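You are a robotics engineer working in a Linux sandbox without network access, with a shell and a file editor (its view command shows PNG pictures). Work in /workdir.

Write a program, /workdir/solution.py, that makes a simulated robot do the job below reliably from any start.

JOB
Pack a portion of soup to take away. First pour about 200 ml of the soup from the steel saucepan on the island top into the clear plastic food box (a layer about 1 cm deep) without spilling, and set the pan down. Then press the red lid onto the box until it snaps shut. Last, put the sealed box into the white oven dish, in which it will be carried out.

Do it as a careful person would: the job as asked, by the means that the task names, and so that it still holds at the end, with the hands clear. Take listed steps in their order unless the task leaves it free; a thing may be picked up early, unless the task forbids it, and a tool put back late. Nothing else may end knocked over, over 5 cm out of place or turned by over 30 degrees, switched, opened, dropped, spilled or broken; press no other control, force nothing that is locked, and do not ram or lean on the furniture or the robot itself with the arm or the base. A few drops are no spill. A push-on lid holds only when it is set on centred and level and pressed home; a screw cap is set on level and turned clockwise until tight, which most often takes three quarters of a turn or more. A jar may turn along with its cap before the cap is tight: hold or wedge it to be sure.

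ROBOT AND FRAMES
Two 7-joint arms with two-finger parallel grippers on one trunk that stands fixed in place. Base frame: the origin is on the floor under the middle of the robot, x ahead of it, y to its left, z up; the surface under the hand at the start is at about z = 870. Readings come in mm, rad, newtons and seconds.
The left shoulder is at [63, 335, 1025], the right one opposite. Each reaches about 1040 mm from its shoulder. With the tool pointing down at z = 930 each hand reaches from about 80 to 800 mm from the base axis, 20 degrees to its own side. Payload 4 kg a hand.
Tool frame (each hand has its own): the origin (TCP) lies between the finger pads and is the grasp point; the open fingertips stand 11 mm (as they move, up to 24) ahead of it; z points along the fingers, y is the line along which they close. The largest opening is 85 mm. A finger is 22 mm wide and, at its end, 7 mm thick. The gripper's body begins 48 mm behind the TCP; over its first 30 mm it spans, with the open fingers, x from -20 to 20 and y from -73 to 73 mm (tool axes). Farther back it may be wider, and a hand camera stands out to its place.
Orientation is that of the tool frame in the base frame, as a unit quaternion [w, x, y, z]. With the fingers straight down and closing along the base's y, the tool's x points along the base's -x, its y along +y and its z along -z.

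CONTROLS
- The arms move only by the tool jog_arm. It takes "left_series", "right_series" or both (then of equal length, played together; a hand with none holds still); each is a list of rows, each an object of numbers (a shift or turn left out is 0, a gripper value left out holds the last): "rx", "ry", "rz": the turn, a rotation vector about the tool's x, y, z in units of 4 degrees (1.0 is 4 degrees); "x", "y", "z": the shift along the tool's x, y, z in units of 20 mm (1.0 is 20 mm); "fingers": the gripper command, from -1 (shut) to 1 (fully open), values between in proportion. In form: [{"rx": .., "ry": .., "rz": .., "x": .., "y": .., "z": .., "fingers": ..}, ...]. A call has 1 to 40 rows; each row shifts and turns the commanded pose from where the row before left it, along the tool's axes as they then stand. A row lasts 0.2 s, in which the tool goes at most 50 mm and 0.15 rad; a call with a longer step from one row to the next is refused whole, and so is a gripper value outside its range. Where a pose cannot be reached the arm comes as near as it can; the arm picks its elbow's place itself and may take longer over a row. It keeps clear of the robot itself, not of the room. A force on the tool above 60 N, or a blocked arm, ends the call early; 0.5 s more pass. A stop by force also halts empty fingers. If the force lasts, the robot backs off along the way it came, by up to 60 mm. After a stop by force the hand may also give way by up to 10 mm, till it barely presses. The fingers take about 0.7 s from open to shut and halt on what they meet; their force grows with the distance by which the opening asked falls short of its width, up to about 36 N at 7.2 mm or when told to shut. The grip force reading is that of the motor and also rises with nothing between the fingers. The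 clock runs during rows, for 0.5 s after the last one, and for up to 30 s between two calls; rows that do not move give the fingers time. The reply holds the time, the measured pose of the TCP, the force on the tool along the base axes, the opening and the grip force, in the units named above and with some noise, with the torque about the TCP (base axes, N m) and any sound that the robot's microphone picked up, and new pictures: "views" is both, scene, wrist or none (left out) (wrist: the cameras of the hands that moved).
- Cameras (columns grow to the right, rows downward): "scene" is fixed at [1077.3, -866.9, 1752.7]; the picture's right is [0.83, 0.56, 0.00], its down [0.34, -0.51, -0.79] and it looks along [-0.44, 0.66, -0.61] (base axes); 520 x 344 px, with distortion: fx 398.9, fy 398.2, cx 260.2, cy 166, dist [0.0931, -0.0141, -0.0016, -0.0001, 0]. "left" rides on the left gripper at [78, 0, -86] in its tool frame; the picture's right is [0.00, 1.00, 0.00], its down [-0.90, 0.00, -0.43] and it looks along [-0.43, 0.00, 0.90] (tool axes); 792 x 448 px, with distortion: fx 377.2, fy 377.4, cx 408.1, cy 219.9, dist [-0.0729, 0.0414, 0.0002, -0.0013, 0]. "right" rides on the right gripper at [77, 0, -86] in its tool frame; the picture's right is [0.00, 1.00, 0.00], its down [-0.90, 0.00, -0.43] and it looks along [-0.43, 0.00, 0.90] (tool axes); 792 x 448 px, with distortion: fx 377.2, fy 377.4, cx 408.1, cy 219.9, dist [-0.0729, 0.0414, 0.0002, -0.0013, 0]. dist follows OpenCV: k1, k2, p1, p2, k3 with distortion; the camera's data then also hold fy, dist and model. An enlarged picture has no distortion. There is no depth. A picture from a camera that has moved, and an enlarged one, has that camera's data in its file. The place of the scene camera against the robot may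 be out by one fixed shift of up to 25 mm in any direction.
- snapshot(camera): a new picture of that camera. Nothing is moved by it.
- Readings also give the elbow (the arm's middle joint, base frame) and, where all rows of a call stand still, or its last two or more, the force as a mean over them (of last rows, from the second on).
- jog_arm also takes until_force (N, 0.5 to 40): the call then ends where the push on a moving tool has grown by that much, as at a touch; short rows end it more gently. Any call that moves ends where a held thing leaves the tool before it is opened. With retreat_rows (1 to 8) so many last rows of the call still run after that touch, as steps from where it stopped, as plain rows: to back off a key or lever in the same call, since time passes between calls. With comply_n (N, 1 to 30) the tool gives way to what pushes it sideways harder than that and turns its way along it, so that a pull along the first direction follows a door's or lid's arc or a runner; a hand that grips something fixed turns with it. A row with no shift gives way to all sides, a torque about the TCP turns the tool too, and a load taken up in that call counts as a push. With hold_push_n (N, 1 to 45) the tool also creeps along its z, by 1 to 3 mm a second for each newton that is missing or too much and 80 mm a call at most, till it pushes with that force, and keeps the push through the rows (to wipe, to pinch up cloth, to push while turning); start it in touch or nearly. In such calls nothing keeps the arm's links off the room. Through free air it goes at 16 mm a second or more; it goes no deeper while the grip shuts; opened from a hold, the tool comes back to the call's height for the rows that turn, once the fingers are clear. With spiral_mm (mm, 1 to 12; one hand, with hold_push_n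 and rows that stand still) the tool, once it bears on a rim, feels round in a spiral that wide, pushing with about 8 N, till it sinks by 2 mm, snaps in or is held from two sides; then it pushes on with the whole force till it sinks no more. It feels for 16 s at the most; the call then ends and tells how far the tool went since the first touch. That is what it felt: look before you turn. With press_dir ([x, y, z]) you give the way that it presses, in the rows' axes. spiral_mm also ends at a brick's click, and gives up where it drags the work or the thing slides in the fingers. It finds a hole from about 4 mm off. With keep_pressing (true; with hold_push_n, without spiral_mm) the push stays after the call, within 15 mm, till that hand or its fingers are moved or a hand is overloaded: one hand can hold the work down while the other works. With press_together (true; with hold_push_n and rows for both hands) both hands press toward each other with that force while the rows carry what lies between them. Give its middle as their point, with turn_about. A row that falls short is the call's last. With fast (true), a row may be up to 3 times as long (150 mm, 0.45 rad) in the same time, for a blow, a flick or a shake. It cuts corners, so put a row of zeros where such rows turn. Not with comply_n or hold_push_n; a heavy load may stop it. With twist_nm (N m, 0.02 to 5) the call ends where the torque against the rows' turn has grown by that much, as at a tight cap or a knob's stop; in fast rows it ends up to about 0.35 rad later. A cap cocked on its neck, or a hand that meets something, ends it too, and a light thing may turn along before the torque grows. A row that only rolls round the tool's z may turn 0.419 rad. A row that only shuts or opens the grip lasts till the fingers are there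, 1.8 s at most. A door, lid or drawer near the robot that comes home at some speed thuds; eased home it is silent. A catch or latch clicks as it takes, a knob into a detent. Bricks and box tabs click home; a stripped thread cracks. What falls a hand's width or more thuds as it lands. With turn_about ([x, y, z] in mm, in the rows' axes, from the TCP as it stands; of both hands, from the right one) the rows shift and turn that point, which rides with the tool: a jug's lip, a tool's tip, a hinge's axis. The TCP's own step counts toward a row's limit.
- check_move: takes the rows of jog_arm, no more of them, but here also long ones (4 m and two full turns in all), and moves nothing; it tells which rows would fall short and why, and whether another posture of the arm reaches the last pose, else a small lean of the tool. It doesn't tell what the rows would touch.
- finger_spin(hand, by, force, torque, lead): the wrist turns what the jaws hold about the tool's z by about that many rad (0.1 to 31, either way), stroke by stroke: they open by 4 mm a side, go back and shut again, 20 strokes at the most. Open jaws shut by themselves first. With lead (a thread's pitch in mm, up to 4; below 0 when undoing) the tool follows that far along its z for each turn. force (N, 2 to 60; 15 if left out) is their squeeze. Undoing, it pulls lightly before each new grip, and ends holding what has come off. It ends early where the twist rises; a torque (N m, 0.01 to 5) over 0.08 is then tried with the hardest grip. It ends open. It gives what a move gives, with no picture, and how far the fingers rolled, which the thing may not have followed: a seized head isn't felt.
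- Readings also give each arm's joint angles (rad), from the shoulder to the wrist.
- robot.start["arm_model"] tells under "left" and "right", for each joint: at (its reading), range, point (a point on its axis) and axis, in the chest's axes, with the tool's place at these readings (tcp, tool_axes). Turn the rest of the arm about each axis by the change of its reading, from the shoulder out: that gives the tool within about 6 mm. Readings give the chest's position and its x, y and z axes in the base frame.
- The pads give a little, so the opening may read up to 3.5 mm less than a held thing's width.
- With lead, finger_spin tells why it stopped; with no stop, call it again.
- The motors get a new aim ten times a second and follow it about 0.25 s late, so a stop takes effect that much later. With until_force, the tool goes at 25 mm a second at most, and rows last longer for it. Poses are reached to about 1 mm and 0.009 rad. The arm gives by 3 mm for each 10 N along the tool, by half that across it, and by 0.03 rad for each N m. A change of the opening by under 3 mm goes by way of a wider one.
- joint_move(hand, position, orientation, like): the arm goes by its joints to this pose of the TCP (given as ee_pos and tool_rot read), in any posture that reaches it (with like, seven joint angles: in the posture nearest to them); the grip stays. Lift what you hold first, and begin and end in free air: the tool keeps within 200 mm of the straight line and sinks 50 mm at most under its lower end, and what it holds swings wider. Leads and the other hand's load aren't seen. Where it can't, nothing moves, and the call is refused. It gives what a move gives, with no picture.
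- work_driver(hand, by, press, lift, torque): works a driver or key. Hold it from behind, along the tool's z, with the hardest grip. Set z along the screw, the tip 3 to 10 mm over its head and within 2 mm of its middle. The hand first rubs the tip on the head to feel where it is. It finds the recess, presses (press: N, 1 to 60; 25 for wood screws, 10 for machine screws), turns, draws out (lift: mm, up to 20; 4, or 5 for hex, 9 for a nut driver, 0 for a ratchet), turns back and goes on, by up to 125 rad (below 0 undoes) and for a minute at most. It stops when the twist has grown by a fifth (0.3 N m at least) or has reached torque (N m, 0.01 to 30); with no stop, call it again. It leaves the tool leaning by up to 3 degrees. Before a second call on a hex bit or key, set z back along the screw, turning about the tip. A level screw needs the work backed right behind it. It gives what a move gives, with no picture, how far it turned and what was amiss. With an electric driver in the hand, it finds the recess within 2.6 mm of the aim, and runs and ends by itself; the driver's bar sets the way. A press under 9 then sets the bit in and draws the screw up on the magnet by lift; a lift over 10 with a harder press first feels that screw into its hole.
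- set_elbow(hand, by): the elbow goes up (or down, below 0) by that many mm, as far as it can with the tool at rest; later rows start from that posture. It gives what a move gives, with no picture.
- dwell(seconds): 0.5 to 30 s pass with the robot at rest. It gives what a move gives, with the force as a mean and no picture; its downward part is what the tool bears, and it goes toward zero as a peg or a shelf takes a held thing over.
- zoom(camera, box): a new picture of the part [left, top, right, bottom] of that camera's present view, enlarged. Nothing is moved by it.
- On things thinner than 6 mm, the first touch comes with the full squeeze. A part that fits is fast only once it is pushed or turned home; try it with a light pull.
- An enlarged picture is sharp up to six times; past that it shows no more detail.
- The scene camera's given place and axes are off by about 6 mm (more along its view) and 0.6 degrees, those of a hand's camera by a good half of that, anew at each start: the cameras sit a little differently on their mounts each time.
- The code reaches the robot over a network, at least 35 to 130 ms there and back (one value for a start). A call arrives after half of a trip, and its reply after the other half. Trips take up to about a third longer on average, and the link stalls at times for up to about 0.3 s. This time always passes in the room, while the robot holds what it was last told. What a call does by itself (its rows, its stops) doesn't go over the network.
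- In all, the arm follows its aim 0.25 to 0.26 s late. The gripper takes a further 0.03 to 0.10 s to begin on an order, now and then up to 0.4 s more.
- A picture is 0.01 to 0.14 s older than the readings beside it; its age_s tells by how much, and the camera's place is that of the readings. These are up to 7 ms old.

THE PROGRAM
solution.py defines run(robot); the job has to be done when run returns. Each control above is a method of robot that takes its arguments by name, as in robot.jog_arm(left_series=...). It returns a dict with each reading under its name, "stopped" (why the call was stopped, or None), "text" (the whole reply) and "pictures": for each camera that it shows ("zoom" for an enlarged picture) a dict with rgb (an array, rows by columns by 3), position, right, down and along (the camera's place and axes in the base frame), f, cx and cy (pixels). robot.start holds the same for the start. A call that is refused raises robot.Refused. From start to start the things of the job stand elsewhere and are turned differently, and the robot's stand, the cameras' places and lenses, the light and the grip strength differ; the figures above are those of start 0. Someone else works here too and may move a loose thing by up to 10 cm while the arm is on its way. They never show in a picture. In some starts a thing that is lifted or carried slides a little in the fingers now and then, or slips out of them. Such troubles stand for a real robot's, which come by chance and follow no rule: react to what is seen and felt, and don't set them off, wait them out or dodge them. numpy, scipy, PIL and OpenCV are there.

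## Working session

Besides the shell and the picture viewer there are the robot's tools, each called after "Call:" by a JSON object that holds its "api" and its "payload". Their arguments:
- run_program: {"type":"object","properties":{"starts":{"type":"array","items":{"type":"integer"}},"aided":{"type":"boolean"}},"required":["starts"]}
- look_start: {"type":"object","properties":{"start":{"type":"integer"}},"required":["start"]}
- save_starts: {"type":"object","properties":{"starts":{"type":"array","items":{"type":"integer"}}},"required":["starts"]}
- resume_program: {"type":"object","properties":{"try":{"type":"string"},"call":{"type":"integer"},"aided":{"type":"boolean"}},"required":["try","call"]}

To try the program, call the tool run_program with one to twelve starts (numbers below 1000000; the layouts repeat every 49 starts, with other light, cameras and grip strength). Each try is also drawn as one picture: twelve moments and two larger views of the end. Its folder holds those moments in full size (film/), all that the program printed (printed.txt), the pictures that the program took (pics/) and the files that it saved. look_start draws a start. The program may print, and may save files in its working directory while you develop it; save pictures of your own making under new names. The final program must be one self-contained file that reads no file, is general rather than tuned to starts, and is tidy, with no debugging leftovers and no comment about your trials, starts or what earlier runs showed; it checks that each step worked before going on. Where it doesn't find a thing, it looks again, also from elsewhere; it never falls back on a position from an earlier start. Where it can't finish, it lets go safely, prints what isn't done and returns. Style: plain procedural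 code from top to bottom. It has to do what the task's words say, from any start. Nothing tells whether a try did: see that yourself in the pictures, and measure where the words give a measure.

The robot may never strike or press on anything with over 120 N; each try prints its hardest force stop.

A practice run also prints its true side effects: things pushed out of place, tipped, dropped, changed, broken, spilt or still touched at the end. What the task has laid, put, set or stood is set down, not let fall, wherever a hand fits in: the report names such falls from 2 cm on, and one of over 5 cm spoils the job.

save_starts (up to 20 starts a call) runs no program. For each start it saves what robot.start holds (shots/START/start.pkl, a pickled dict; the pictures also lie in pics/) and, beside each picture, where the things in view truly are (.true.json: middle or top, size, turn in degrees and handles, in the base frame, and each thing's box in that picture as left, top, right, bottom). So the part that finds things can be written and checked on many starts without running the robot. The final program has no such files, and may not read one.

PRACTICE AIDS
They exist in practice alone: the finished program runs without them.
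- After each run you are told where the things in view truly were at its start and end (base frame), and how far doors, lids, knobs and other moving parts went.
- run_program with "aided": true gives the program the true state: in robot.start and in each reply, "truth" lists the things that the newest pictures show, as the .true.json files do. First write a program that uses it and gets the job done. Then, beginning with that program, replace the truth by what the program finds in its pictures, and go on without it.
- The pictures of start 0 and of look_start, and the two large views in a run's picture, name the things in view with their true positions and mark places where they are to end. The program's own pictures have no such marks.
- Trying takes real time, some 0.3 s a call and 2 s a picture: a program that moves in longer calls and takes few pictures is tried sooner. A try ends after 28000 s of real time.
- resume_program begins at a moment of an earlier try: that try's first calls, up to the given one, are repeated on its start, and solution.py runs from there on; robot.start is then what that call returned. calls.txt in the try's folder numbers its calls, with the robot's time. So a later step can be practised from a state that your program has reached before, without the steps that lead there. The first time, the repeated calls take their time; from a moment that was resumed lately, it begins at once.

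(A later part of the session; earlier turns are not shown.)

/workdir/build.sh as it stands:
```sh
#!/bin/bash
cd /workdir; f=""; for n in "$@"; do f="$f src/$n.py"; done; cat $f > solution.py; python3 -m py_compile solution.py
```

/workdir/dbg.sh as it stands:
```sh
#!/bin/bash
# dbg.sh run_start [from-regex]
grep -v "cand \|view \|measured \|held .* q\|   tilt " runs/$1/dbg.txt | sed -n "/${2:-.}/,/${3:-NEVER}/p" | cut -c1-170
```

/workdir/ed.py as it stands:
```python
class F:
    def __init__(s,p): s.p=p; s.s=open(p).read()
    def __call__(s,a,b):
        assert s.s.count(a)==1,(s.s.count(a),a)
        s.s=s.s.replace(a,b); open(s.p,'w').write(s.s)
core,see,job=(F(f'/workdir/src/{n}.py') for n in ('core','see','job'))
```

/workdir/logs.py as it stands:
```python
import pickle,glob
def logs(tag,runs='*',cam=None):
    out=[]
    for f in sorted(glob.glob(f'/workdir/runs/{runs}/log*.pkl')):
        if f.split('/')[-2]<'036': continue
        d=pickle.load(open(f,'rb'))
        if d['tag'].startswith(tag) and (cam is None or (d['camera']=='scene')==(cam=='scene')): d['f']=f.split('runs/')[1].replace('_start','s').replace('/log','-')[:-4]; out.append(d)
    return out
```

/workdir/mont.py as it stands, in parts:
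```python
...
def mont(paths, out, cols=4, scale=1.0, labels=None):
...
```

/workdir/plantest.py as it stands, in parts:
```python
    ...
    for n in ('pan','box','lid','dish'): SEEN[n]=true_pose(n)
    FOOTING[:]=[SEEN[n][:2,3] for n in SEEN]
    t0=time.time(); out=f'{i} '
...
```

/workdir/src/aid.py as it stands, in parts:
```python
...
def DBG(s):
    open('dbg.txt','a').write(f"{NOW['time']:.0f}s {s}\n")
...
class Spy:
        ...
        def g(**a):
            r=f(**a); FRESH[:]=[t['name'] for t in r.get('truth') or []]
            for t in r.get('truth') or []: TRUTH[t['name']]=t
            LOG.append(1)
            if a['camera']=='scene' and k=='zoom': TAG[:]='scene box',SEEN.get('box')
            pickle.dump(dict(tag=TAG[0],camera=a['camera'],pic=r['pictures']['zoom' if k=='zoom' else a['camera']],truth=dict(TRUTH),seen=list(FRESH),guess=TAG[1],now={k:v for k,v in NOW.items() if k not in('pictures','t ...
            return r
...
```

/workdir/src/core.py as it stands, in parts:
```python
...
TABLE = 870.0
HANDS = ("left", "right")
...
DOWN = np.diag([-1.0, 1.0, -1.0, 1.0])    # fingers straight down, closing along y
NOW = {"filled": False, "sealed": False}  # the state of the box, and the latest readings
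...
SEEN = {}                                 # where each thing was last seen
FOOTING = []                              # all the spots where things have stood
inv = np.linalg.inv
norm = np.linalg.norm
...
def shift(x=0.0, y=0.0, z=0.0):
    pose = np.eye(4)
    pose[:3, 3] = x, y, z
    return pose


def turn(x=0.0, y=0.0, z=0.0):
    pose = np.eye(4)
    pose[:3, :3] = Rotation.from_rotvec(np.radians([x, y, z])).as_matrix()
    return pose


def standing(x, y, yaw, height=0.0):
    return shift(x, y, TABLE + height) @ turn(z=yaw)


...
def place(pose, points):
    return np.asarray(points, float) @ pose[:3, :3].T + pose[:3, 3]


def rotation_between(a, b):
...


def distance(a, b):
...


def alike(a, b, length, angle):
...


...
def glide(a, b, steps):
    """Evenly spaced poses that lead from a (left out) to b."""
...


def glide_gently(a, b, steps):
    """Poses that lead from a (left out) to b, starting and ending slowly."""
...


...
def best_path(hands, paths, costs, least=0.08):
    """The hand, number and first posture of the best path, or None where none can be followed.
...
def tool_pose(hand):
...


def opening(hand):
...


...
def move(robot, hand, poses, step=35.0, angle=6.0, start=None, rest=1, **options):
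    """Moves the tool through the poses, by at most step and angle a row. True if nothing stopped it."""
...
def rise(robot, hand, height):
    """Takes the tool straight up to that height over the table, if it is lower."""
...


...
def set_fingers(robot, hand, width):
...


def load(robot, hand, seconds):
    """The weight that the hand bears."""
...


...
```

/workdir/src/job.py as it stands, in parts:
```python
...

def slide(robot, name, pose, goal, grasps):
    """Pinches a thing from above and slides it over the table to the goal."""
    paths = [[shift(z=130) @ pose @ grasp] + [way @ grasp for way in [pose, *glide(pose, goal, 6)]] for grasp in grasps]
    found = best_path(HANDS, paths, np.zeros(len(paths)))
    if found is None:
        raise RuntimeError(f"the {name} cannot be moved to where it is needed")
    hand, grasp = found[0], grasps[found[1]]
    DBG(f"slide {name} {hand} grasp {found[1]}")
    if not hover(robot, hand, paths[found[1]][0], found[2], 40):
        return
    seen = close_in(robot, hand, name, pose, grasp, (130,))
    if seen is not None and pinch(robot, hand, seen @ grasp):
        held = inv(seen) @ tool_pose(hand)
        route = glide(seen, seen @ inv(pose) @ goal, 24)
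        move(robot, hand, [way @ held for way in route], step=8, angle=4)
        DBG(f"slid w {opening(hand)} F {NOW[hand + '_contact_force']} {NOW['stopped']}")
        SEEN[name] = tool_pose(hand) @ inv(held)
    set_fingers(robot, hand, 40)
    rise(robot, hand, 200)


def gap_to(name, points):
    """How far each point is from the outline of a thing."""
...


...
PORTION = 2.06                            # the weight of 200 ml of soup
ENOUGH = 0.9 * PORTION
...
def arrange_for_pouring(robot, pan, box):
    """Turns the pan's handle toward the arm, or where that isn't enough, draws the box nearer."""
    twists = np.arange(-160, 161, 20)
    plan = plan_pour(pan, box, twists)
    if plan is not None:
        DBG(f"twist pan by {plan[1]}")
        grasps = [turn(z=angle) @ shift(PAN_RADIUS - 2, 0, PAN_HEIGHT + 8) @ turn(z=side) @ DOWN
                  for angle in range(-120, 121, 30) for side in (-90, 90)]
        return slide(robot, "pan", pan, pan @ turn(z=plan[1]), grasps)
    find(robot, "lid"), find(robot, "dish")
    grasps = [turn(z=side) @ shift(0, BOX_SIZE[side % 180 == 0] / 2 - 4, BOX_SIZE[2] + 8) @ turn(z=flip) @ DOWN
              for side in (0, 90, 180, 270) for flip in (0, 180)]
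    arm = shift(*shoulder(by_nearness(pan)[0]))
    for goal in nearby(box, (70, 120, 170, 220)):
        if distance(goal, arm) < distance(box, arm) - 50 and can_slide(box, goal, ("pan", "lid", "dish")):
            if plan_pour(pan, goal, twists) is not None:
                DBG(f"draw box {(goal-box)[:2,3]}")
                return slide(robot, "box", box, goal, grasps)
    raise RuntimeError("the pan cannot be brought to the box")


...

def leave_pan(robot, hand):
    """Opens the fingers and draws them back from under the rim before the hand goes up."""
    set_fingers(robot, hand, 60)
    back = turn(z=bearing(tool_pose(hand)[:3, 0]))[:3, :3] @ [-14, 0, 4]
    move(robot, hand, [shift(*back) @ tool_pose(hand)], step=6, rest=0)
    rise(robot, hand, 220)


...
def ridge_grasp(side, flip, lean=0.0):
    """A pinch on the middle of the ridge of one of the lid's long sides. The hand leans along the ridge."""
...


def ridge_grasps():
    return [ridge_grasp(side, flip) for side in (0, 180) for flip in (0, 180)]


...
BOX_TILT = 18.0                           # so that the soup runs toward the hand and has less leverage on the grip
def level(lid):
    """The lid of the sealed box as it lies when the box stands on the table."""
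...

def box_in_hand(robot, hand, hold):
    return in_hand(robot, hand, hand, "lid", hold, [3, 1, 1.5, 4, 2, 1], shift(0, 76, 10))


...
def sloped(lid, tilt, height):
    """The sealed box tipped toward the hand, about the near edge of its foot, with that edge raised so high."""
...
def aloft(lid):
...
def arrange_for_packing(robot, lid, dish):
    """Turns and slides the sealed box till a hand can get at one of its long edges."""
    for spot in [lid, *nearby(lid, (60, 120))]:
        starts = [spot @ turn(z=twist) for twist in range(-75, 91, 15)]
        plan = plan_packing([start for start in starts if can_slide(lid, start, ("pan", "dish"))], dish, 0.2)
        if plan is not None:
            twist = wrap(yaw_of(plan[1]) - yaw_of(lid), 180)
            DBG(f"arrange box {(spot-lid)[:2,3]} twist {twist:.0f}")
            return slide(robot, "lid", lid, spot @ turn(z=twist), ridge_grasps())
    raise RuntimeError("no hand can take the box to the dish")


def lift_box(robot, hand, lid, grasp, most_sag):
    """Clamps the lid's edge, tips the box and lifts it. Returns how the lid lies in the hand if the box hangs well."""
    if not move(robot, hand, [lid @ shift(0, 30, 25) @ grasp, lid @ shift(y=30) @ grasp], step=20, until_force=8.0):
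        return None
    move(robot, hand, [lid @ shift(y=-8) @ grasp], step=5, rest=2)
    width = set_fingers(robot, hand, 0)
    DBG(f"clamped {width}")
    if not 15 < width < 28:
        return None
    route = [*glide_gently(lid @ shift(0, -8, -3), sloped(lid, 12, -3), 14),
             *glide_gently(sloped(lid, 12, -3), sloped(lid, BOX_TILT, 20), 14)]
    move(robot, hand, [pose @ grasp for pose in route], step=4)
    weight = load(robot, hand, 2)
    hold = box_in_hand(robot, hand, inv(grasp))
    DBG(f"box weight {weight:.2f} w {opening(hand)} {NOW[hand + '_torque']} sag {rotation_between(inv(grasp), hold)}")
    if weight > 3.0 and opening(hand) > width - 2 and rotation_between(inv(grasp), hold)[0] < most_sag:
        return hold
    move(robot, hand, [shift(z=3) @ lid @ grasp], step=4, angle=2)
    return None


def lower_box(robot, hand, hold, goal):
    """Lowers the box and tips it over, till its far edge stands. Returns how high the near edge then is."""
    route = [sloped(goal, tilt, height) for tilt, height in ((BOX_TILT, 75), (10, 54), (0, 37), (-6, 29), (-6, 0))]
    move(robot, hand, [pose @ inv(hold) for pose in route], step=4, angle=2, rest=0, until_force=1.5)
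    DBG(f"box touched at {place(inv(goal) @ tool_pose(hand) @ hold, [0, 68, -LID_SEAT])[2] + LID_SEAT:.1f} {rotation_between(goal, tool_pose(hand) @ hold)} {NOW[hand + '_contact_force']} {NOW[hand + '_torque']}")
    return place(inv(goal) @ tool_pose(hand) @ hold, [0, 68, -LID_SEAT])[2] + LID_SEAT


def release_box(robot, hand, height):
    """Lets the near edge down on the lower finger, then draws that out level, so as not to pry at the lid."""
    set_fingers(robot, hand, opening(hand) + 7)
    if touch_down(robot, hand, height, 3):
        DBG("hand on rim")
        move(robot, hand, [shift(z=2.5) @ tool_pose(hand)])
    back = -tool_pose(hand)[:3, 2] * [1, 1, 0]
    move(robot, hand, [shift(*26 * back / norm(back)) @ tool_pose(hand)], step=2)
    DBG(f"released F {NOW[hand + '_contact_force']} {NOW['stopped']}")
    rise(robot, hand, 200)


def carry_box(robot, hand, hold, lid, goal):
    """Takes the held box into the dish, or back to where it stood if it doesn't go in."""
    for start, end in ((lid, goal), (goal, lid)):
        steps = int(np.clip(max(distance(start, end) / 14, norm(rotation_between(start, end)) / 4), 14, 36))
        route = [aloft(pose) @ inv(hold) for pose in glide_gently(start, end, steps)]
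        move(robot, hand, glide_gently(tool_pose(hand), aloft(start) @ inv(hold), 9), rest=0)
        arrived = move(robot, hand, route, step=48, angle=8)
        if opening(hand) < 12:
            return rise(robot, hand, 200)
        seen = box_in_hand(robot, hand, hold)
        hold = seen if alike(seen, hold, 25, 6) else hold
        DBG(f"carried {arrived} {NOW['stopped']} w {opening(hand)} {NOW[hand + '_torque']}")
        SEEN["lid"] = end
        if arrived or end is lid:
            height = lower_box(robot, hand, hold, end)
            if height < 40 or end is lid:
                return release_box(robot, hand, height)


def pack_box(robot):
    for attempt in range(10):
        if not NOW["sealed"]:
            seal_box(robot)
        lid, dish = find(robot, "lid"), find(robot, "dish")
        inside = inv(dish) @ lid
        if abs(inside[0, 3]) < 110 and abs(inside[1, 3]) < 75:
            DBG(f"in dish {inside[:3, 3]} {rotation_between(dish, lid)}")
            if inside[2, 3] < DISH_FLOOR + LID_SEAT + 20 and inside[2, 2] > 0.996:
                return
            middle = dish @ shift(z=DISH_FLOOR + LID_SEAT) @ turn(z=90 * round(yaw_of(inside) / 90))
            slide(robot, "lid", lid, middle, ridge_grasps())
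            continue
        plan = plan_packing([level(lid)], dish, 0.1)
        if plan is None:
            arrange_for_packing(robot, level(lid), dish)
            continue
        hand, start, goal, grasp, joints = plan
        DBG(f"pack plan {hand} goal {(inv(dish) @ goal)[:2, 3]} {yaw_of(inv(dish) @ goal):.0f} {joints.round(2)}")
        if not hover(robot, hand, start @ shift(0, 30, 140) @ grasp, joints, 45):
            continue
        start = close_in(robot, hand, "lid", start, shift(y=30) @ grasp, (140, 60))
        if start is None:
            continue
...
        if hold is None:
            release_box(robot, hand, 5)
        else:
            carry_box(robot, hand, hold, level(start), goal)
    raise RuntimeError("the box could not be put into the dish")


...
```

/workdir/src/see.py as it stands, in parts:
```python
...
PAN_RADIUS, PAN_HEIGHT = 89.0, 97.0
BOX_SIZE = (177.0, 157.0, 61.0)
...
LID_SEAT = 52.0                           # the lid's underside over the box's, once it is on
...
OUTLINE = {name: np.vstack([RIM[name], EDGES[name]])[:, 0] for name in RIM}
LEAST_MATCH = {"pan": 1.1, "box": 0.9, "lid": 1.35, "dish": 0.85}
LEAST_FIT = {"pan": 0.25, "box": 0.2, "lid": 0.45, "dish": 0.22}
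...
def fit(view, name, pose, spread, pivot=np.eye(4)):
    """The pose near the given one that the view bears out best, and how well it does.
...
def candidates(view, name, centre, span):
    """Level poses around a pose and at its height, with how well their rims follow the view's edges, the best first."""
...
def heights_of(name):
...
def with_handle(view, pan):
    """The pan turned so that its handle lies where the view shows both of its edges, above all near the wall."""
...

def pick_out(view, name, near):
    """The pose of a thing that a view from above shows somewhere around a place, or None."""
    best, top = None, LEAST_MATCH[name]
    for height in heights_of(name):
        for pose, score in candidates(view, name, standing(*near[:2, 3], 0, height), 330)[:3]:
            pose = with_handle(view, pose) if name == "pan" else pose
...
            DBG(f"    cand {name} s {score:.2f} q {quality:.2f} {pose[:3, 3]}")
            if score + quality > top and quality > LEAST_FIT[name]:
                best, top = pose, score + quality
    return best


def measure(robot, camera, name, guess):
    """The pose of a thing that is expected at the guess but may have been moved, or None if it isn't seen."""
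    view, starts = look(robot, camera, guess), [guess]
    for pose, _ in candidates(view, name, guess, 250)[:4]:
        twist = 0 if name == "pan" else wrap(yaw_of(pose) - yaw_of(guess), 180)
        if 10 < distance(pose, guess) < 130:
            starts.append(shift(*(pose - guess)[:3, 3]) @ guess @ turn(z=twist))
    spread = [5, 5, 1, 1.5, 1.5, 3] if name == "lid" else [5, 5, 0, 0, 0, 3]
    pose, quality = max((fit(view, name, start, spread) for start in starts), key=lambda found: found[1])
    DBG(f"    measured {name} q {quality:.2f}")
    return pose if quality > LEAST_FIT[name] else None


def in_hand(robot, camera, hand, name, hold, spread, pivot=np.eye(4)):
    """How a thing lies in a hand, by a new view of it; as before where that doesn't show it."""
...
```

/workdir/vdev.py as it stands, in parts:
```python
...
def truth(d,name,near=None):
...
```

```bash
cd /workdir && export MALLOC_TRIM_THRESHOLD_=1000000000 MALLOC_MMAP_THRESHOLD_=1000000000 OMP_NUM_THREADS=1 OPENBLAS_NUM_THREADS=1 && python3 - <<'E'
from ed import *
s=see.s; a=s.index('def pick_out('); b=s.index('def measure(')
see(s[a:b],'''def or_propped(view, lid, quality):
    """The fitted lid, or one that is propped up on one side if that fits clearly better."""
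    raised = shift(*25 * (view["eye"] - lid[:3, 3]) / norm(view["eye"] - lid[:3, 3])) @ lid
    fits = [fit(view, "lid", raised @ turn(*tilt), [4, 4, 4, 4, 4, 3]) for tilt in ((20, 0), (-20, 0), (0, 20), (0, -20))]
    propped = max(fits, key=lambda found: found[1])
    return propped if propped[1] > quality + 0.07 else (lid, quality)


def pick_out(view, name, near):
    """The pose of a thing that a view from above shows somewhere around a place, or None."""
    matches = []
    for height in heights_of(name):
        for pose, score in candidates(view, name, standing(*near[:2, 3], 0, height), 330)[:3]:
            pose = with_handle(view, pose) if name == "pan" else pose
            pose, quality = fit(view, name, pose, [4, 4, 3, 3, 3, 3] if name == "lid" else [4, 4, 0, 0, 0, 3])
            DBG(f"    cand {name} s {score:.2f} q {quality:.2f} {pose[:3, 3]}")
            if quality > LEAST_FIT[name]:
                matches.append((pose, quality, score))
    if not matches:
        return None
    pose, quality, score = max(matches, key=lambda match: sum(match[1:]))
    if name == "lid":
        pose, quality = or_propped(view, pose, quality)
    return pose if score + quality > LEAST_MATCH[name] else None


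''')
job('''    paths = [[shift(z=130) @ pose @ grasp] + [way @ grasp for way in [pose, *glide(pose, goal, 6)]] for grasp in grasps]
    found = best_path(HANDS, paths, np.zeros(len(paths)))
''','''    paths = [[shift(z=130) @ pose @ grasp] + [way @ grasp for way in [pose, *glide(pose, goal, 6)]] for grasp in grasps]
    found = best_path(HANDS, paths, [abs(grasp[2, 0]) for grasp in grasps])
''')
job('''def slide(robot, name, pose, goal, grasps):
    """Pinches a thing from above and slides it over the table to the goal."""''','''def wall_grasps(spots):
    """Pinches on a thin wall, at spots on its rim whose x runs along it. The hand may lean along the wall."""
    return [spot @ turn(z=flip) @ turn(y=lean) @ shift(z=8) @ DOWN for spot in spots for flip in (0, 180) for lean in (0, 30, -30)]


def slide(robot, name, pose, goal, grasps):
    """Pinches a thing from above, upright if possible, and slides it over the table to the goal."""''')
job('''        grasps = [turn(z=angle) @ shift(PAN_RADIUS - 2, 0, PAN_HEIGHT + 8) @ turn(z=side) @ DOWN
                  for angle in range(-120, 121, 30) for side in (-90, 90)]
''','''        grasps = wall_grasps(turn(z=angle) @ shift(0, PAN_RADIUS - 2, PAN_HEIGHT) for angle in range(-210, 31, 30))
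''')
job('''    grasps = [turn(z=side) @ shift(0, BOX_SIZE[side % 180 == 0] / 2 - 4, BOX_SIZE[2] + 8) @ turn(z=flip) @ DOWN
              for side in (0, 90, 180, 270) for flip in (0, 180)]
''','''    grasps = wall_grasps(turn(z=side) @ shift(0, BOX_SIZE[side % 180 == 0] / 2 - 4, BOX_SIZE[2]) for side in (0, 90, 180, 270))
''')
job('''def ridge_grasps():
    return [ridge_grasp(side, flip) for side in (0, 180) for flip in (0, 180)]
''','''def ridge_grasps(lid):
    """The pinches on a lid's ridges, except on one that lies low."""
    grasps = [ridge_grasp(side, flip, lean) for side in (0, 180) for flip in (0, 180) for lean in (0, 20, -20)]
    return [grasp for grasp in grasps if (lid @ grasp)[2, 3] > lid[2, 3] + 20]
''')
job('''spot @ turn(z=twist), ridge_grasps())''','''spot @ turn(z=twist), ridge_grasps(lid))''')
job('''def box_in_hand(robot, hand, hold):
    return in_hand(robot, hand, hand, "lid", hold, [3, 1, 1.5, 4, 2, 1], shift(0, 76, 10))
''','''def hangs_well(robot, hand, grasp, most_sag):
    """Whether the lid still sits aslant in the clamp. As the box sags, the lid turns flat and the fingers shut further."""
    hold = in_hand(robot, hand, hand, "lid", inv(grasp), [3, 1, 1.5, 4, 2, 1], shift(0, 76, 10))
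    DBG(f"box w {opening(hand)} {NOW[hand + '_torque']} sag {rotation_between(inv(grasp), hold)}")
    return opening(hand) > 18.7 and rotation_between(inv(grasp), hold)[0] < most_sag
''')
job('''Returns how the lid lies in the hand if the box hangs well."""''','''True if it hangs well; if not, it is set back."""''')
s=job.s; a=s.index('    if not move(robot, hand, [lid @ shift(0, 30, 25)'); b=s.index('def release_box(')
job(s[a:b],'''    if not move(robot, hand, [lid @ shift(0, 30, 25) @ grasp, lid @ shift(y=30) @ grasp], step=20, until_force=8.0):
        return False
    move(robot, hand, [lid @ shift(y=-8) @ grasp], step=5, rest=2)
    if not 15 < set_fingers(robot, hand, 0) < 28:
        DBG(f"bad clamp {opening(hand)}")
        return False
    DBG(f"clamped {opening(hand)} g {NOW[hand + '_finger_force']}")
    route = [*glide_gently(lid @ shift(0, -8, -3), sloped(lid, 12, -3), 14),
             *glide_gently(sloped(lid, 12, -3), sloped(lid, BOX_TILT, 20), 14)]
    move(robot, hand, [pose @ grasp for pose in route], step=4)
    if load(robot, hand, 2) > 3.0 and hangs_well(robot, hand, grasp, most_sag):
        return True
    DBG(f"LIFT REJECTED {NOW[hand + '_mean force']} w {opening(hand)}")
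    move(robot, hand, [shift(z=3) @ lid @ grasp], step=4, angle=2)
    return False


def lower_box(robot, hand, grasp, goal):
    """Lowers the box and tips it over, till its far edge stands. Returns how high the near edge then is."""
    route = [sloped(goal, tilt, height) for tilt, height in ((BOX_TILT, 75), (10, 54), (0, 37), (-6, 29), (-6, 0))]
    move(robot, hand, [pose @ grasp for pose in route], step=4, angle=2, rest=0, until_force=1.5)
    DBG(f"box touched at {place(inv(goal) @ tool_pose(hand) @ inv(grasp), [0, 68, -LID_SEAT])[2] + LID_SEAT:.1f} {rotation_between(goal, tool_pose(hand) @ inv(grasp))} w {opening(hand)} {NOW[hand + '_contact_force']} {NOW[hand + '_torque']}")
    return place(inv(goal) @ tool_pose(hand) @ inv(grasp), [0, 68, -LID_SEAT])[2] + LID_SEAT


''')
s=job.s; a=s.index('def carry_box('); b=s.index('def pack_box(')
job(s[a:b],'''def carry_box(robot, hand, grasp, lid, goal):
    """Takes the held box into the dish, or back to where it stood if something keeps it from going in."""
    for start, end in ((lid, goal), (goal, lid)):
        steps = int(np.clip(max(distance(start, end) / 14, norm(rotation_between(start, end)) / 4), 14, 36))
        move(robot, hand, glide_gently(tool_pose(hand), aloft(start) @ grasp, 9), rest=0)
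        move(robot, hand, [aloft(pose) @ grasp for pose in glide_gently(start, end, steps)], step=48, angle=8)
        DBG(f"carried {NOW['stopped']} w {opening(hand)} {NOW[hand + '_torque']}")
        if opening(hand) < 12:
            return rise(robot, hand, 200)
        SEEN["lid"] = end
        if end is lid or alike(tool_pose(hand), aloft(end) @ grasp, 15, 5):
            height = lower_box(robot, hand, grasp, end)
            if end is lid or height < 40 or not hangs_well(robot, hand, grasp, 8):
                return release_box(robot, hand, height)


''')
job('''        hold = lift_box(robot, hand, level(start), grasp, 2.5 + attempt / 2)
        if hold is None:
            release_box(robot, hand, 5)
        else:
            carry_box(robot, hand, hold, level(start), goal)
''','''        if lift_box(robot, hand, level(start), grasp, 2.5 + attempt / 2):
            carry_box(robot, hand, grasp, level(start), goal)
        else:
            release_box(robot, hand, 5)
''')
job('''slide(robot, "lid", lid, middle, ridge_grasps())''','''slide(robot, "lid", lid, middle, ridge_grasps(lid))''')
job('''        leave_pan(robot, hand)
        if poured > ENOUGH:''','''        leave_pan(robot, hand)
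        NOW["filled"] = poured > PORTION / 3
        if poured > ENOUGH:''')
E
grep -h "box touched\|hand on rim\|released\|in dish\|box weight" runs/051*/dbg.txt | cut -c1-120; ./dbg.sh 051_start30 "lid plan" "pressed to"; grep -h "dosed\|pan low" runs/051*/dbg.txt | cut -c1-100
```

```text
286s box weight 4.00 w 20.4 [0.29, 0.01, -0.02] sag [-2.7  0.3  0.3]
304s box touched at 23.0 [ 5.2 -0.3 -0.2] [0.3, 0.4, -3.0] [0.05, 0.23, -0.05]
308s hand on rim
313s released F [2.5, -1.0, 3.8] None
322s in dish [-34.7  -3.4  57.9] [  0.1  -0.3 -91.1]
356s box weight 3.63 w 19.9 [0.28, -0.03, -0.03] sag [ 1.6 -0.   1.1]
370s box touched at 48.6 [-6.3  0.  -0.1] [-0.3, -0.6, -2.4] [0.04, 0.1, -0.04]
402s in dish [-12.4  45.1  53. ] [-0.8 -2.8  0.7]
266s box weight 3.71 w 20.6 [0.25, 0.12, 0.02] sag [-2.6  0.7 -1.6]
282s box touched at 15.7 [ 5.4  0.  -0.2] [0.6, 0.8, -2.7] [0.04, 0.19, 0.0]
289s released F [2.6, -0.4, 3.7] None
304s in dish [-30.    0.4  53.3] [  0.7  -0.8 -88.6]
283s box weight 3.80 w 19.8 [-0.3, 0.04, 0.0] sag [-0.9  0.   1.4]
301s box touched at 16.9 [ 5.3  0.1 -0.2] [0.1, -0.5, -3.3] [0.07, 0.14, -0.03]
304s hand on rim
309s released F [2.6, -0.2, 3.5] None
319s in dish [-33.1  -7.2  55. ] [  0.5  -0.7 -91.9]
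285s box weight 3.65 w 20.1 [0.27, -0.08, -0.03] sag [ 1.2 -0.3  1. ]
302s box touched at 20.1 [ 5.8 -0.3 -0.1] [-0.5, 0.1, -3.3] [0.12, 0.24, -0.01]
306s hand on rim
310s released F [3.1, -1.4, 3.2] None
319s in dish [ 7.4 -9.9 54.2] [-0.6  0.1 -1.6]
316s box weight 3.69 w 20.5 [0.34, 0.0, -0.01] sag [-0.9 -0.5  1.7]
334s box touched at 9.8 [ 5.7 -0.5  0.3] [0.2, 0.9, -2.4] [0.07, 0.29, -0.01]
340s released F [-0.3, -0.4, 0.7] None
351s in dish [27.9 15.7 53.9] [ 0.2  0.2 88.8]
342s box weight 3.79 w 20.6 [-0.29, -0.02, -0.01] sag [-1.6  0.6 -0.7]
358s box touched at 16.4 [ 5.6  0.2 -0.2] [-0.3, 0.6, -1.5] [-0.07, 0.04, 0.08]
365s released F [3.6, 0.2, 3.5] None
381s in dish [32.5 -8.6 55.2] [-0.3 -0.2 91.7]
368s box weight 3.82 w 20.3 [0.29, -0.03, -0.02] sag [-3.1  0.5 -0.9]
386s box touched at 20.9 [ 5.7 -0.2 -0.1] [0.1, 1.2, -3.1] [0.13, 0.13, -0.01]
391s hand on rim
396s released F [1.7, -0.1, 2.9] None
408s in dish [-4.9 -8.7 53. ] [0.  0.1 0.5]
361s box weight 3.52 w 20.4 [0.3, -0.09, -0.01] sag [-1.8 -0.1  0.7]
376s box touched at 21.3 [6.1 0.2 0.1] [1.0, 1.4, -2.5] [0.26, 0.02, 0.04]
380s hand on rim
384s released F [0.7, -1.7, 2.9] None
400s in dish [-17.4  -2.9  56.6] [ 0.2 -0.1 -1.1]
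378s box weight 3.66 w 20.2 [-0.28, -0.11, -0.02] sag [-0.9  0.9 -2. ]
395s box touched at 17.8 [ 5.1  0.  -0.3] [-0.6, -0.4, -1.8] [-0.12, 0.03, 0.0]
399s hand on rim
403s released F [2.6, 1.8, 2.8] None
413s in dish [-29.7 -11.6  53.5] [-0.   0.   2.8]
316s box weight 3.29 w 19.7 [-0.26, -0.15, -0.03] sag [ 0.3  0.5 -0.8]
330s box touched at 12.2 [ 5.6 -0.   0.2] [0.0, -0.4, -3.3] [-0.22, 0.02, 0.04]
337s released F [-0.1, 2.6, 3.3] None
350s in dish [41.1  8.1 56.1] [-0.1  0.2 91.2]
182s lid plan left [-0.3  0.2 -0.4  1.6  0.1  1.3 -0.1]
188s   measure lid #18 err [-1.9  2.7 -0.8] rot [ 0.6  1.2 -0.4]
190s   measure lid #19 err [-1.5  2.4 -1. ] rot [ 0.3  0.6 -0.4]
196s pinch at -0.1
198s lid pinched True w 12.2 None
207s   measure box #20 err [-5.   2.7  0. ] rot [0.  0.  1.3]
226s found lid [487.7  25.6 923.9] 176 #22 err [-1.4 -3.7 -5.6] rot [-4.  -2.4  0.2]
237s press from 967.2
245s pressed to 966.8 F [-3.8, 4.0, 36.5]
247s lid plan right [ 0.5  0.5 -0.   1.1 -0.1  1.6 -0.6]
260s   measure lid #23 err [ 5.1 -4.8 -5.6] rot [-5.2 -1.8  0. ]
262s   measure lid #24 err [ 6.5 -3.8 -5. ] rot [-6.2 -1.7 -0.8]
268s pinch at 6.5
269s lid pinched True w 11.8 None
278s   measure box #25 err [-3.1 -3.   0. ] rot [ 0.  0. -0.]
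281s    hold lid change [-12.8  -2.8  -1. ] [ 0.8 -1.4  0.2] #26 err [-3.5 -1.9  1.6] rot [ 5.3  5.9 -0. ]
290s lid height 53.3 tcp 959.6
311s press from 959.2
314s HEARD snap
315s pressed to 957.5 F [-1.1, 1.1, 15.3]
104s dosed 2.28 #11 err [0.7 1.2 5.5] rot [-0.3 -2.   0.2] clearance 90
120s pan low, load 3.5; down 924.0 [-1.0, 0.0, -2.8]
166s dosed 2.09 #18 err [0.6 0.4 2.7] rot [-0.6 -0.7  0.4] clearance 95
183s pan low, load 5.6; down 936.4 [1.6, 0.4, -5.4]
116s dosed 2.12 #14 err [-0.  -0.5  1.4] rot [-0.1 -0.   0.2] clearance 98
129s pan low, load 9.0; down 925.8 [0.9, 0.7, -5.5]
106s dosed 1.99 #12 err [-0.9 -0.2 -0.2] rot [-0.2  0.8 -0. ] clearance 99
122s pan low, load 9.6; down 925.6 [0.8, 0.9, -5.5]
150s dosed 1.99 #15 err [-0.3  0.4  1. ] rot [-0.2  0.1  0. ] clearance 96
164s pan low, load 8.9; down 925.6 [-1.0, 2.3, -4.7]
141s dosed 2.02 #15 err [-0.7  0.3  1.5] rot [-0.3  0.   0.1] clearance 97
156s pan low, load 8.4; down 925.4 [-0.5, 0.3, -3.5]
107s dosed 2.11 #12 err [ 0.3 -0.3  2.2] rot [ 0.1 -0.5  0. ] clearance 95
126s pan low, load 7.3; down 934.6 [0.4, 0.4, -5.8]
147s dosed 2.14 #14 err [-0.1 -0.4  0.9] rot [-0.3  0.3  0.3] clearance 98
163s pan low, load 10.2; down 925.2 [0.5, 0.4, -6.7]
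164s dosed 2.03 #14 err [-0.9  1.7  0.9] rot [-0.5  0.4  1. ] clearance 100
181s pan low, load 9.6; down 925.9 [0.0, 1.2, -5.5]
226s dosed 2.02 #22 err [-2.  -0.3 -0.1] rot [ 0.5  0.9 -0.2] clearance 101
242s pan low, load 9.9; down 925.8 [0.6, 0.2, -6.8]
118s dosed 2.08 #13 err [-0.4  0.5  0.6] rot [ 0.1  0.2 -0.2] clearance 99
136s pan low, load 10.0; down 925.1 [-0.6, 0.0, -5.4]
```

```bash
cd /workdir && export MALLOC_TRIM_THRESHOLD_=1000000000 MALLOC_MMAP_THRESHOLD_=1000000000 OMP_NUM_THREADS=1 OPENBLAS_NUM_THREADS=1 && python3 - <<'E'
from ed import *
job('load(robot, hand, 2) > 3.0','load(robot, hand, 1.5) > 2.5')
s=open('plantest.py').read()
s=s.replace("    FOOTING[:]=","""    if what=='m':
        rng=np.random.default_rng(i)
        for _ in range(50):
            n=['pan','box','lid','dish'][i%4]; g=shift(*turn(z=rng.uniform(0,360))[:3,0]*rng.uniform(60,100))@SEEN[n]
            if g[0,3]>SEEN['lid'][0,3] and all(gap_to(o,place(g,OUTLINE[n])*[1,1,0]+[0,0,TABLE+OUTLINE[o][0,2]]).min()>15 for o in SEEN if o!=n): SEEN[n]=g; break
    if what=='b': SEEN['box']=standing(793,-169,0)
    FOOTING[:]=""")
open('plantest.py','w').write(s)
E
./build.sh core see job aid; python3 plantest.py b 21; (python3 plantest.py a > /tmp/a.txt & python3 plantest.py m > /tmp/b.txt; wait); grep -iE "error|imposs|cannot|no hand|Trace|FAIL" /tmp/a.txt /tmp/b.txt ; cat /tmp/a.txt /tmp/b.txt | wc -l; tail -12 plantest.py
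```

```text
21 draw box [-147.2  -85. ]; r; pour r yaw 26 +0 > 86 (bearing 90 363) | lid r 0 left az 0 (45, 460) cost 0.00; arrange box [0. 0.] twist 45; r; | pack r -45>-7 A (4)
98
        out+=f"pour {p[0][0]} yaw {yaw_of(SEEN['pan']):.0f} +{p[2]:.0f} > {wrap(p[3]):.0f} (bearing {bearing(SEEN['box'][:3,3]-SEEN['pan'][:3,3]):.0f} {distance(SEEN['box'],SEEN['pan']):.0f}) "
        SEEN['pan']=SEEN['pan']@turn(z=p[2])
        p=plan_lid(SEEN['lid'],SEEN['box']); out+=f'| lid {p[0][0]} {np.degrees(np.arccos(-p[3][2,2])):.0f} '
        watch(None,OTHER[p[0]],p[2],yaw_of(p[2])-90,[p[2]@shift(z=52)@STANDBY@p[3],p[2]@shift(z=52)@p[3]])
        SEEN['lid']=SEEN['box']@shift(z=52); dish=SEEN['dish']
        for k in range(4):
            p=plan_packing([SEEN['lid']],dish,0.1)
            if p: break
            arrange_for_packing(None,SEEN['lid'],dish)
        out+=f"| pack {p[0][0]} {wrap(yaw_of(p[1])-90):.0f}>{wrap(yaw_of(p[2])-90):.0f} {'AB'[round(yaw_of(inv(dish)@p[2])/90)%2]}"
    except RuntimeError as e: out+='FAIL '+str(e)
    print(out.replace('  view ','').replace('station ',''),f'({time.time()-t0:.0f})',flush=True)
```

Call:
{"api": "run_program", "payload": {"starts": [21,22,27,34,36,37,39,40,41,42,43,46], "aided": true}}

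```text
start 21: the program ran to its end; ended at 428 s after 199 calls; force stops 0; side effects: none; picture: runs/052_start21/film.png
truly, at the start (base frame, mm): saucepan middle [570.0, -653.0, 919.0], turned -154.0 degrees; food box middle [741.0, -214.0, 900.0], turned -180.0 degrees; oven dish middle [726.0, 125.0, 900.0], turned 83.0 degrees; lid middle [440.0, 270.0, 883.0], turned 180.0 degrees
truly, at the end (base frame, mm): saucepan middle [563.0, -650.0, 919.0], turned -151.0 degrees; food box middle [734.0, 157.0, 906.0], turned 173.0 degrees; oven dish middle [726.0, 125.0, 900.0], turned 83.0 degrees
cpu 22.017611106

start 22: the program ran to its end; ended at 533 s after 239 calls; force stops 0; side effects: none; picture: runs/052_start22/film.png
truly, at the start (base frame, mm): saucepan middle [636.0, -491.0, 919.0], turned -155.0 degrees; food box middle [681.0, -57.0, 900.0], turned 95.0 degrees; oven dish middle [881.0, 260.0, 900.0], turned -152.0 degrees; lid middle [390.0, 220.0, 883.0], turned 180.0 degrees
truly, at the end (base frame, mm): saucepan middle [641.0, -490.0, 919.0], turned -154.0 degrees; food box middle [818.0, 283.0, 937.0], turned -155.0 degrees; oven dish middle [881.0, 260.0, 900.0], turned -152.0 degrees
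Not done: putting the box into the dish (the lid was not found).
cpu 31.722725290000003

start 27: the program ran to its end; ended at 359 s after 165 calls; force stops 0; side effects: none; picture: runs/052_start27/film.png
truly, at the start (base frame, mm): saucepan middle [551.0, -351.0, 919.0], turned -28.0 degrees; food box middle [431.0, 91.0, 900.0], turned -91.0 degrees; oven dish middle [848.0, 104.0, 900.0], turned -58.0 degrees; lid middle [390.0, 320.0, 883.0], turned 180.0 degrees
truly, at the end (base frame, mm): saucepan middle [529.0, -367.0, 919.0], turned -56.0 degrees; food box middle [872.0, 76.0, 906.0], turned 32.0 degrees; oven dish middle [848.0, 104.0, 900.0], turned -58.0 degrees
cpu 17.881496062

start 34: the program ran to its end; ended at 525 s after 256 calls; force stops 0; side effects: none; picture: runs/052_start34/film.png
truly, at the start (base frame, mm): saucepan middle [520.0, -585.0, 919.0], turned -93.0 degrees; food box middle [513.0, 54.0, 900.0], turned -105.0 degrees; oven dish middle [776.0, 57.0, 900.0], turned 77.0 degrees; lid middle [340.0, 270.0, 883.0], turned 180.0 degrees
truly, at the end (base frame, mm): saucepan middle [522.0, -576.0, 919.0], turned -92.0 degrees; food box middle [783.0, 87.0, 906.0], turned 167.0 degrees; oven dish middle [773.0, 46.0, 900.0], turned 77.0 degrees
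cpu 27.455507055

start 36: the program ran to its end; ended at 305 s after 141 calls; force stops 0; side effects: none; picture: runs/052_start36/film.png
truly, at the start (base frame, mm): saucepan middle [621.0, -551.0, 919.0], turned -103.0 degrees; food box middle [485.0, -10.0, 900.0], turned -171.0 degrees; oven dish middle [796.0, 234.0, 900.0], turned -119.0 degrees; lid middle [340.0, 270.0, 883.0], turned 180.0 degrees
truly, at the end (base frame, mm): saucepan middle [612.0, -540.0, 919.0], turned -114.0 degrees; food box middle [805.0, 235.0, 906.0], turned -119.0 degrees; oven dish middle [796.0, 234.0, 900.0], turned -119.0 degrees
cpu 14.078793945

start 37: the program ran to its end; ended at 320 s after 142 calls; force stops 0; side effects: none; picture: runs/052_start37/film.png
truly, at the start (base frame, mm): saucepan middle [548.0, -320.0, 919.0], turned 46.0 degrees; food box middle [513.0, -4.0, 900.0], turned 156.0 degrees; oven dish middle [948.0, 212.0, 900.0], turned 33.0 degrees; lid middle [390.0, 270.0, 883.0], turned 180.0 degrees
truly, at the end (base frame, mm): saucepan middle [513.0, -461.0, 919.0], turned -72.0 degrees; food box middle [929.0, 193.0, 906.0], turned -147.0 degrees; oven dish middle [948.0, 212.0, 900.0], turned 33.0 degrees
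cpu 13.769834673

start 39: the program ran to its end; ended at 335 s after 148 calls; force stops 0; side effects: none; picture: runs/052_start39/film.png
truly, at the start (base frame, mm): saucepan middle [492.0, -405.0, 919.0], turned -5.0 degrees; food box middle [487.0, -166.0, 900.0], turned 165.0 degrees; oven dish middle [844.0, -85.0, 900.0], turned 159.0 degrees; lid middle [390.0, 270.0, 883.0], turned 180.0 degrees
truly, at the end (base frame, mm): saucepan middle [413.0, -472.0, 919.0], turned -87.0 degrees; food box middle [826.0, -78.0, 906.0], turned -110.0 degrees; oven dish middle [844.0, -85.0, 900.0], turned 159.0 degrees
cpu 13.420066059

start 40: the program ran to its end; ended at 299 s after 131 calls; force stops 0; side effects: none; picture: runs/052_start40/film.png
truly, at the start (base frame, mm): saucepan middle [626.0, -429.0, 919.0], turned -109.0 degrees; food box middle [435.0, 102.0, 900.0], turned -136.0 degrees; oven dish middle [906.0, 79.0, 900.0], turned -165.0 degrees; lid middle [390.0, 320.0, 883.0], turned 180.0 degrees
truly, at the end (base frame, mm): saucepan middle [624.0, -431.0, 919.0], turned -108.0 degrees; food box middle [942.0, 78.0, 906.0], turned 105.0 degrees; oven dish middle [906.0, 79.0, 900.0], turned -165.0 degrees
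cpu 12.244490953

start 41: the program ran to its end; ended at 277 s after 125 calls; force stops 0; side effects: none; picture: runs/052_start41/film.png
truly, at the start (base frame, mm): saucepan middle [476.0, -449.0, 919.0], turned -118.0 degrees; food box middle [379.0, -82.0, 900.0], turned 175.0 degrees; oven dish middle [849.0, 52.0, 900.0], turned -58.0 degrees; lid middle [340.0, 320.0, 883.0], turned 180.0 degrees
truly, at the end (base frame, mm): saucepan middle [516.0, -454.0, 919.0], turned -88.0 degrees; food box middle [870.0, 25.0, 906.0], turned -148.0 degrees; oven dish middle [849.0, 52.0, 900.0], turned -58.0 degrees
cpu 11.631495423999999

start 42: the program ran to its end; ended at 326 s after 145 calls; force stops 0; side effects: none; picture: runs/052_start42/film.png
truly, at the start (base frame, mm): saucepan middle [549.0, -334.0, 919.0], turned 164.0 degrees; food box middle [395.0, -1.0, 900.0], turned 77.0 degrees; oven dish middle [810.0, 185.0, 900.0], turned -39.0 degrees; lid middle [390.0, 270.0, 883.0], turned 180.0 degrees
truly, at the end (base frame, mm): saucepan middle [549.0, -337.0, 919.0], turned 163.0 degrees; food box middle [835.0, 171.0, 906.0], turned -129.0 degrees; oven dish middle [810.0, 185.0, 900.0], turned -39.0 degrees
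cpu 15.09212784

start 43: the program ran to its end; ended at 352 s after 149 calls; force stops 0; side effects: none; picture: runs/052_start43/film.png
truly, at the start (base frame, mm): saucepan middle [507.0, -408.0, 919.0], turned 21.0 degrees; food box middle [419.0, -18.0, 900.0], turned -35.0 degrees; oven dish middle [914.0, 45.0, 900.0], turned 117.0 degrees; lid middle [340.0, 320.0, 883.0], turned 180.0 degrees
truly, at the end (base frame, mm): saucepan middle [445.0, -513.0, 919.0], turned -77.0 degrees; food box middle [908.0, 66.0, 906.0], turned 26.0 degrees; oven dish middle [914.0, 45.0, 900.0], turned 117.0 degrees
cpu 13.892747909

start 46: the program ran to its end; ended at 356 s after 147 calls; force stops 0; side effects: none; picture: runs/052_start46/film.png
truly, at the start (base frame, mm): saucepan middle [491.0, -522.0, 919.0], turned -171.0 degrees; food box middle [405.0, -227.0, 900.0], turned -86.0 degrees; oven dish middle [860.0, -52.0, 900.0], turned 106.0 degrees; lid middle [390.0, 270.0, 883.0], turned 180.0 degrees
truly, at the end (base frame, mm): saucepan middle [531.0, -577.0, 919.0], turned -120.0 degrees; food box middle [866.0, -44.0, 906.0], turned 106.0 degrees; oven dish middle [860.0, -52.0, 900.0], turned 106.0 degrees
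cpu 14.388858818
```

```bash
cd /workdir && cp src/job.py src/job_v8.py; cp src/see.py src/see_v8.py; cp src/core.py src/core_v8.py; ./dbg.sh 052_start22 "pack plan"; echo; ./dbg.sh 052_start21 "pack plan"; echo;  ./dbg.sh 052_start34 | grep -v "measure"; python3 - <<'E'
exec(open('vdev.py').read())
ims=[]
for f in sorted(glob.glob('runs/052_start22/log*.pkl'))[30:38]:
    d=pickle.load(open(f,'rb'))
    D=truth(d,'dish',turn(z=28))
    print(f[-7:],d['tag'],d['now']['time'],{n:(place(inv(D),t['centre']),t['tilt'],t['yaw']) for n,t in d['truth'].items() if n in('lid','food box')})
    ims.append(d['pic']['rgb'][...,::-1].copy())
mont(ims[1:5],'view/a.png',2,0.7)
E
```

```text
385s pack plan left goal [-30.  -2.] -0 [ 0.   0.7 -0.   1.2 -1.1  1.5  0.4]
392s   measure lid #36 err [-2.3  3.   0. ] rot [ 0.1  0.1 -0.3]
394s   measure lid #37 err [-4.2  1.6 -0.2] rot [ 0.  -0.2  1. ]
402s clamped 20.3 g 22.1
411s    hold lid change [ 1.5 -0.4 -2. ] [1.6 0.1 0.9] #38 err [-3.6  0.6  1.2] rot [-17.1   0.3   0.9]
411s box w 20.0 [0.32, -0.03, -0.03] sag [1.6 0.1 0.9]
420s HEARD pop

357s pack plan right goal [30. -0.] 90 [-0.2  0.5  0.4  1.8 -1.3  1.5  0.7]
369s   measure lid #37 err [ 0.5 -8.8  1.8] rot [-0.8  0.7 -1.7]
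370s   measure lid #38 err [ 2.8 -9.3  0.9] rot [-0.6  0.8 -1.7]
378s clamped 20.6 g 22.8
387s    hold lid change [-4.  -1.3  2.1] [ 0.8  0.6 -0.9] #39 err [-1.5  0.5  4.9] rot [-17.1   0.4  -0.9]
387s box w 20.0 [-0.26, 0.18, -0.02] sag [ 0.8  0.6 -0.9]
396s carried None w 20.0 [-0.27, 0.06, 0.01]
400s box touched at 47.1 [-5.2 -0.2  0.5] w 16.9 [0.5, 0.6, -1.4] [0.04, -0.01, -0.01]
400s    hold lid change [0. 0. 0.] [0. 0. 0.] #40 err [ 2.4  3.6 34.5] rot [-5.2 -0.2 -0.4]
400s box w 16.9 [0.04, -0.01, -0.01] sag [0. 0. 0.]
405s hand on rim
410s released F [0.9, 0.5, 0.0] None
421s found lid [737.8 161.4 923.7] 174 #41 err [-3.2 -4.9 -2.8] rot [-0.6  0.8  0.7]
423s found dish [729.5 129.4 870. ] 83 #42 err [ 4.8 -3.   0. ] rot [0. 0. 0.]
423s in dish [32.8 -4.3 53.7] [-1.1  0.2 90.6]

16s found pan [ 523.3 -501.7  870. ] 86 #2 err [ 0.3  1.1 -0.5] rot [ 0.   0.  -0.5]
25s found box [513.5  57.  870. ] 74 #4 err [3.  0.3 0. ] rot [ 0.   0.  -0.7]
34s found lid [339.9 273.3 874.7] -0 #6 err [-0.6  3.3  0.2] rot [ 1.4  1.3 -0.4]
43s found dish [776.9  62.7 870. ] 77 #8 err [5.7 0.4 0. ] rot [ 0.   0.  -0.4]
43s draw box [-60.6 -35. ]
43s slide box left grasp 21
58s pinch at -13.4
65s slid w 8.4 F [0.6, -0.3, 4.1] None
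77s found pan [ 523.1 -501.7  870. ] 88 #10 err [ 0.4  1.3 -0.5] rot [0.  0.  0.8]
86s found box [456.4  23.2 870. ] 75 #11 err [3.2 0.4 0. ] rot [ 0.   0.  -0.1]
86s twist pan by -20
86s slide pan right grasp 33
102s pinch at -14.2
109s slid w 8.0 F [3.0, -0.4, -0.1] None
115s found pan [ 524.  -495.9  870. ] 68 #13 err [ 0.1  0.1 -0.5] rot [ 0.   0.  -0.4]
124s found box [456.2  23.  870. ] 75 #14 err [2.9 0.5 0. ] rot [ 0.   0.  -0.1]
124s plan right heading 108 pan yaw 68 swivel 20.0 [-0.7  0.6  0.4  1.1 -0.7  1.8  2.2]
139s pan touched at 0.2
149s   pan w 20.3 g 20.7 of 21.1 F [0.3, -0.1, -12.0] None
152s   pan w 20.3 g 20.7 of 21.1 F [0.1, -0.7, -12.6] None
161s   pan w 20.3 g 20.8 of 21.1 F [0.1, 0.7, -11.2] None
161s #20 err [-1.2 -1.5  0.4] rot [ 0.5  0.7 -1. ] clearance 101
193s   pan w 20.3 g 20.5 of 21.1 F [-0.5, 0.0, -10.1] None
207s   pan w 20.3 g 20.6 of 21.1 F [-0.1, -0.4, -9.5] None
213s dosed 1.88 #21 err [-1.5 -2.3  0.5] rot [ 0.2  0.6 -1. ] clearance 98
221s   pan w 20.3 g 21.0 of 21.1 F [0.2, 0.4, -9.6] None
231s pan low, load 10.2; down 925.9 [0.9, -0.2, -7.3]
245s found lid [340.6 273.2 875.5] -0 #22 err [0.1 3.2 1. ] rot [ 1.2  1.6 -0.4]
249s found box [456.5  22.7 870. ] 75 #23 err [2.8 0.2 0. ] rot [ 0.   0.  -0.2]
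249s lid plan left [-0.5  0.  -0.9  1.8  0.1  1.3 -0.5]
263s pinch at -1.7
264s lid pinched True w 11.9 None
299s found lid [470.   23.9 925.9] 74 #29 err [ 1.2  6.6 -7.6] rot [-3.2  6.5 -0.2]
309s press from 971.5
317s pressed to 970.1 F [-4.7, 4.9, 35.4]
318s lid plan left [ 0.1  0.3 -0.7  1.4  0.1  1.4  1. ]
330s pinch at 4.7
331s lid pinched True w 0.0 None
338s found lid [462.3  20.6 927.4] 70 #32 err [ 1.9 -0.7 -8.1] rot [-0.2  1.5 -0.6]
348s press from 972.7
356s pressed to 967.0 F [-2.4, 4.6, 27.1]
357s lid plan left [ 0.2  0.3 -0.7  1.3  0.2  1.6  1. ]
371s pinch at 3.9
372s lid pinched True w 12.1 None
383s    hold lid change [-3.1 -0.8 -0.4] [ 0.3  0.2 -0. ] #36 err [ 1.1 -0.   1.6] rot [ 4.8  7.2 -0. ]
390s lid height 52.9 tcp 959.5
406s press from 959.1
409s HEARD snap
410s pressed to 957.5 F [-2.9, 3.1, 17.4]
416s found lid [439.2  11.7 921.9] 75 #37 err [ 2.9 -0.6  1.4] rot [ 0.4 -0.7 -0.6]
421s found dish [776.6  61.5 870. ] 77 #38 err [4.5 0.4 0. ] rot [ 0.   0.  -0.4]
421s arrange box [0. 0.] twist -45
421s slide lid left grasp 0
436s pinch at -1.6
442s slid w 12.2 F [-2.5, 0.3, 6.3] None
452s found lid [440.   11.2 922.6] 30 #40 err [2.  1.4 2.1] rot [ 1.  -0.1  0.2]
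457s found dish [776.6  61.7 870. ] 77 #41 err [4.7 0.5 0. ] rot [ 0.   0.  -0.4]
457s pack plan right goal [30.  0.] 90 [-0.3  0.9 -0.7  1.2 -0.5  1.6  0.3]
477s clamped 20.2 g 29.9
486s    hold lid change [-1.4 -0.7 -1.1] [ 0.1 -0.2 -0.9] #44 err [ 0.6 -1.1  0.1] rot [-17.9  -0.1  -0.9]
486s box w 20.1 [-0.23, -0.11, -0.01] sag [ 0.1 -0.2 -0.9]
494s carried None w 20.1 [-0.26, 0.04, -0.01]
501s box touched at 16.1 [5.8 0.3 0.2] w 20.1 [0.6, 0.7, -3.1] [-0.14, 0.08, -0.05]
507s released F [0.0, 4.4, 5.8] None
518s found lid [783.7  90.  923.9] 167 #45 err [-0.  -3.1 -2.6] rot [-0.1  0.2  0. ]
520s found dish [773.5  50.9 870. ] 77 #46 err [4.9 0.6 0. ] rot [ 0.   0.  -0.5]
520s in dish [40.4 -0.8 53.9] [-0.2  0.1 90.5]
031.pkl pick lid 327.8 {'food box': (array([-453.3, -147.5,   30. ]), 0, 96.0), 'lid': (array([-453.3, -147.5,   61. ]), 0, 96.0)}
032.pkl pick dish 337.4 {'food box': (array([-453.3, -147.5,   30. ]), 0, 96.0), 'lid': (array([-453.3, -147.5,   61. ]), 0, 96.0)}
033.pkl measure lid 349.4 {'food box': (array([-453.3, -147.5,   30. ]), 0, 96.0), 'lid': (array([-453.3, -147.5,   61. ]), 0, 96.0)}
034.pkl pick lid 375.8 {'food box': (array([-447.4, -144.9,   30. ]), 0, 170.0), 'lid': (array([-447.4, -144.9,   61. ]), 0, 170.0)}
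035.pkl pick dish 385.3 {'food box': (array([-447.4, -144.9,   30. ]), 0, 170.0), 'lid': (array([-447.4, -144.9,   61. ]), 0, 170.0)}
036.pkl measure lid 392.4 {'food box': (array([-447.4, -144.9,   30. ]), 0, 170.0), 'lid': (array([-447.4, -144.9,   61. ]), 0, 170.0)}
037.pkl measure lid 394.2 {'food box': (array([-447.4, -144.9,   30. ]), 0, 170.0), 'lid': (array([-447.4, -144.9,   61. ]), 0, 170.0)}
038.pkl hold lid 410.8 {'food box': (array([-440.9, -137. ,   67. ]), 17, 171.0), 'lid': (array([-435.4, -130.9,   96. ]), 17, 171.0)}
```

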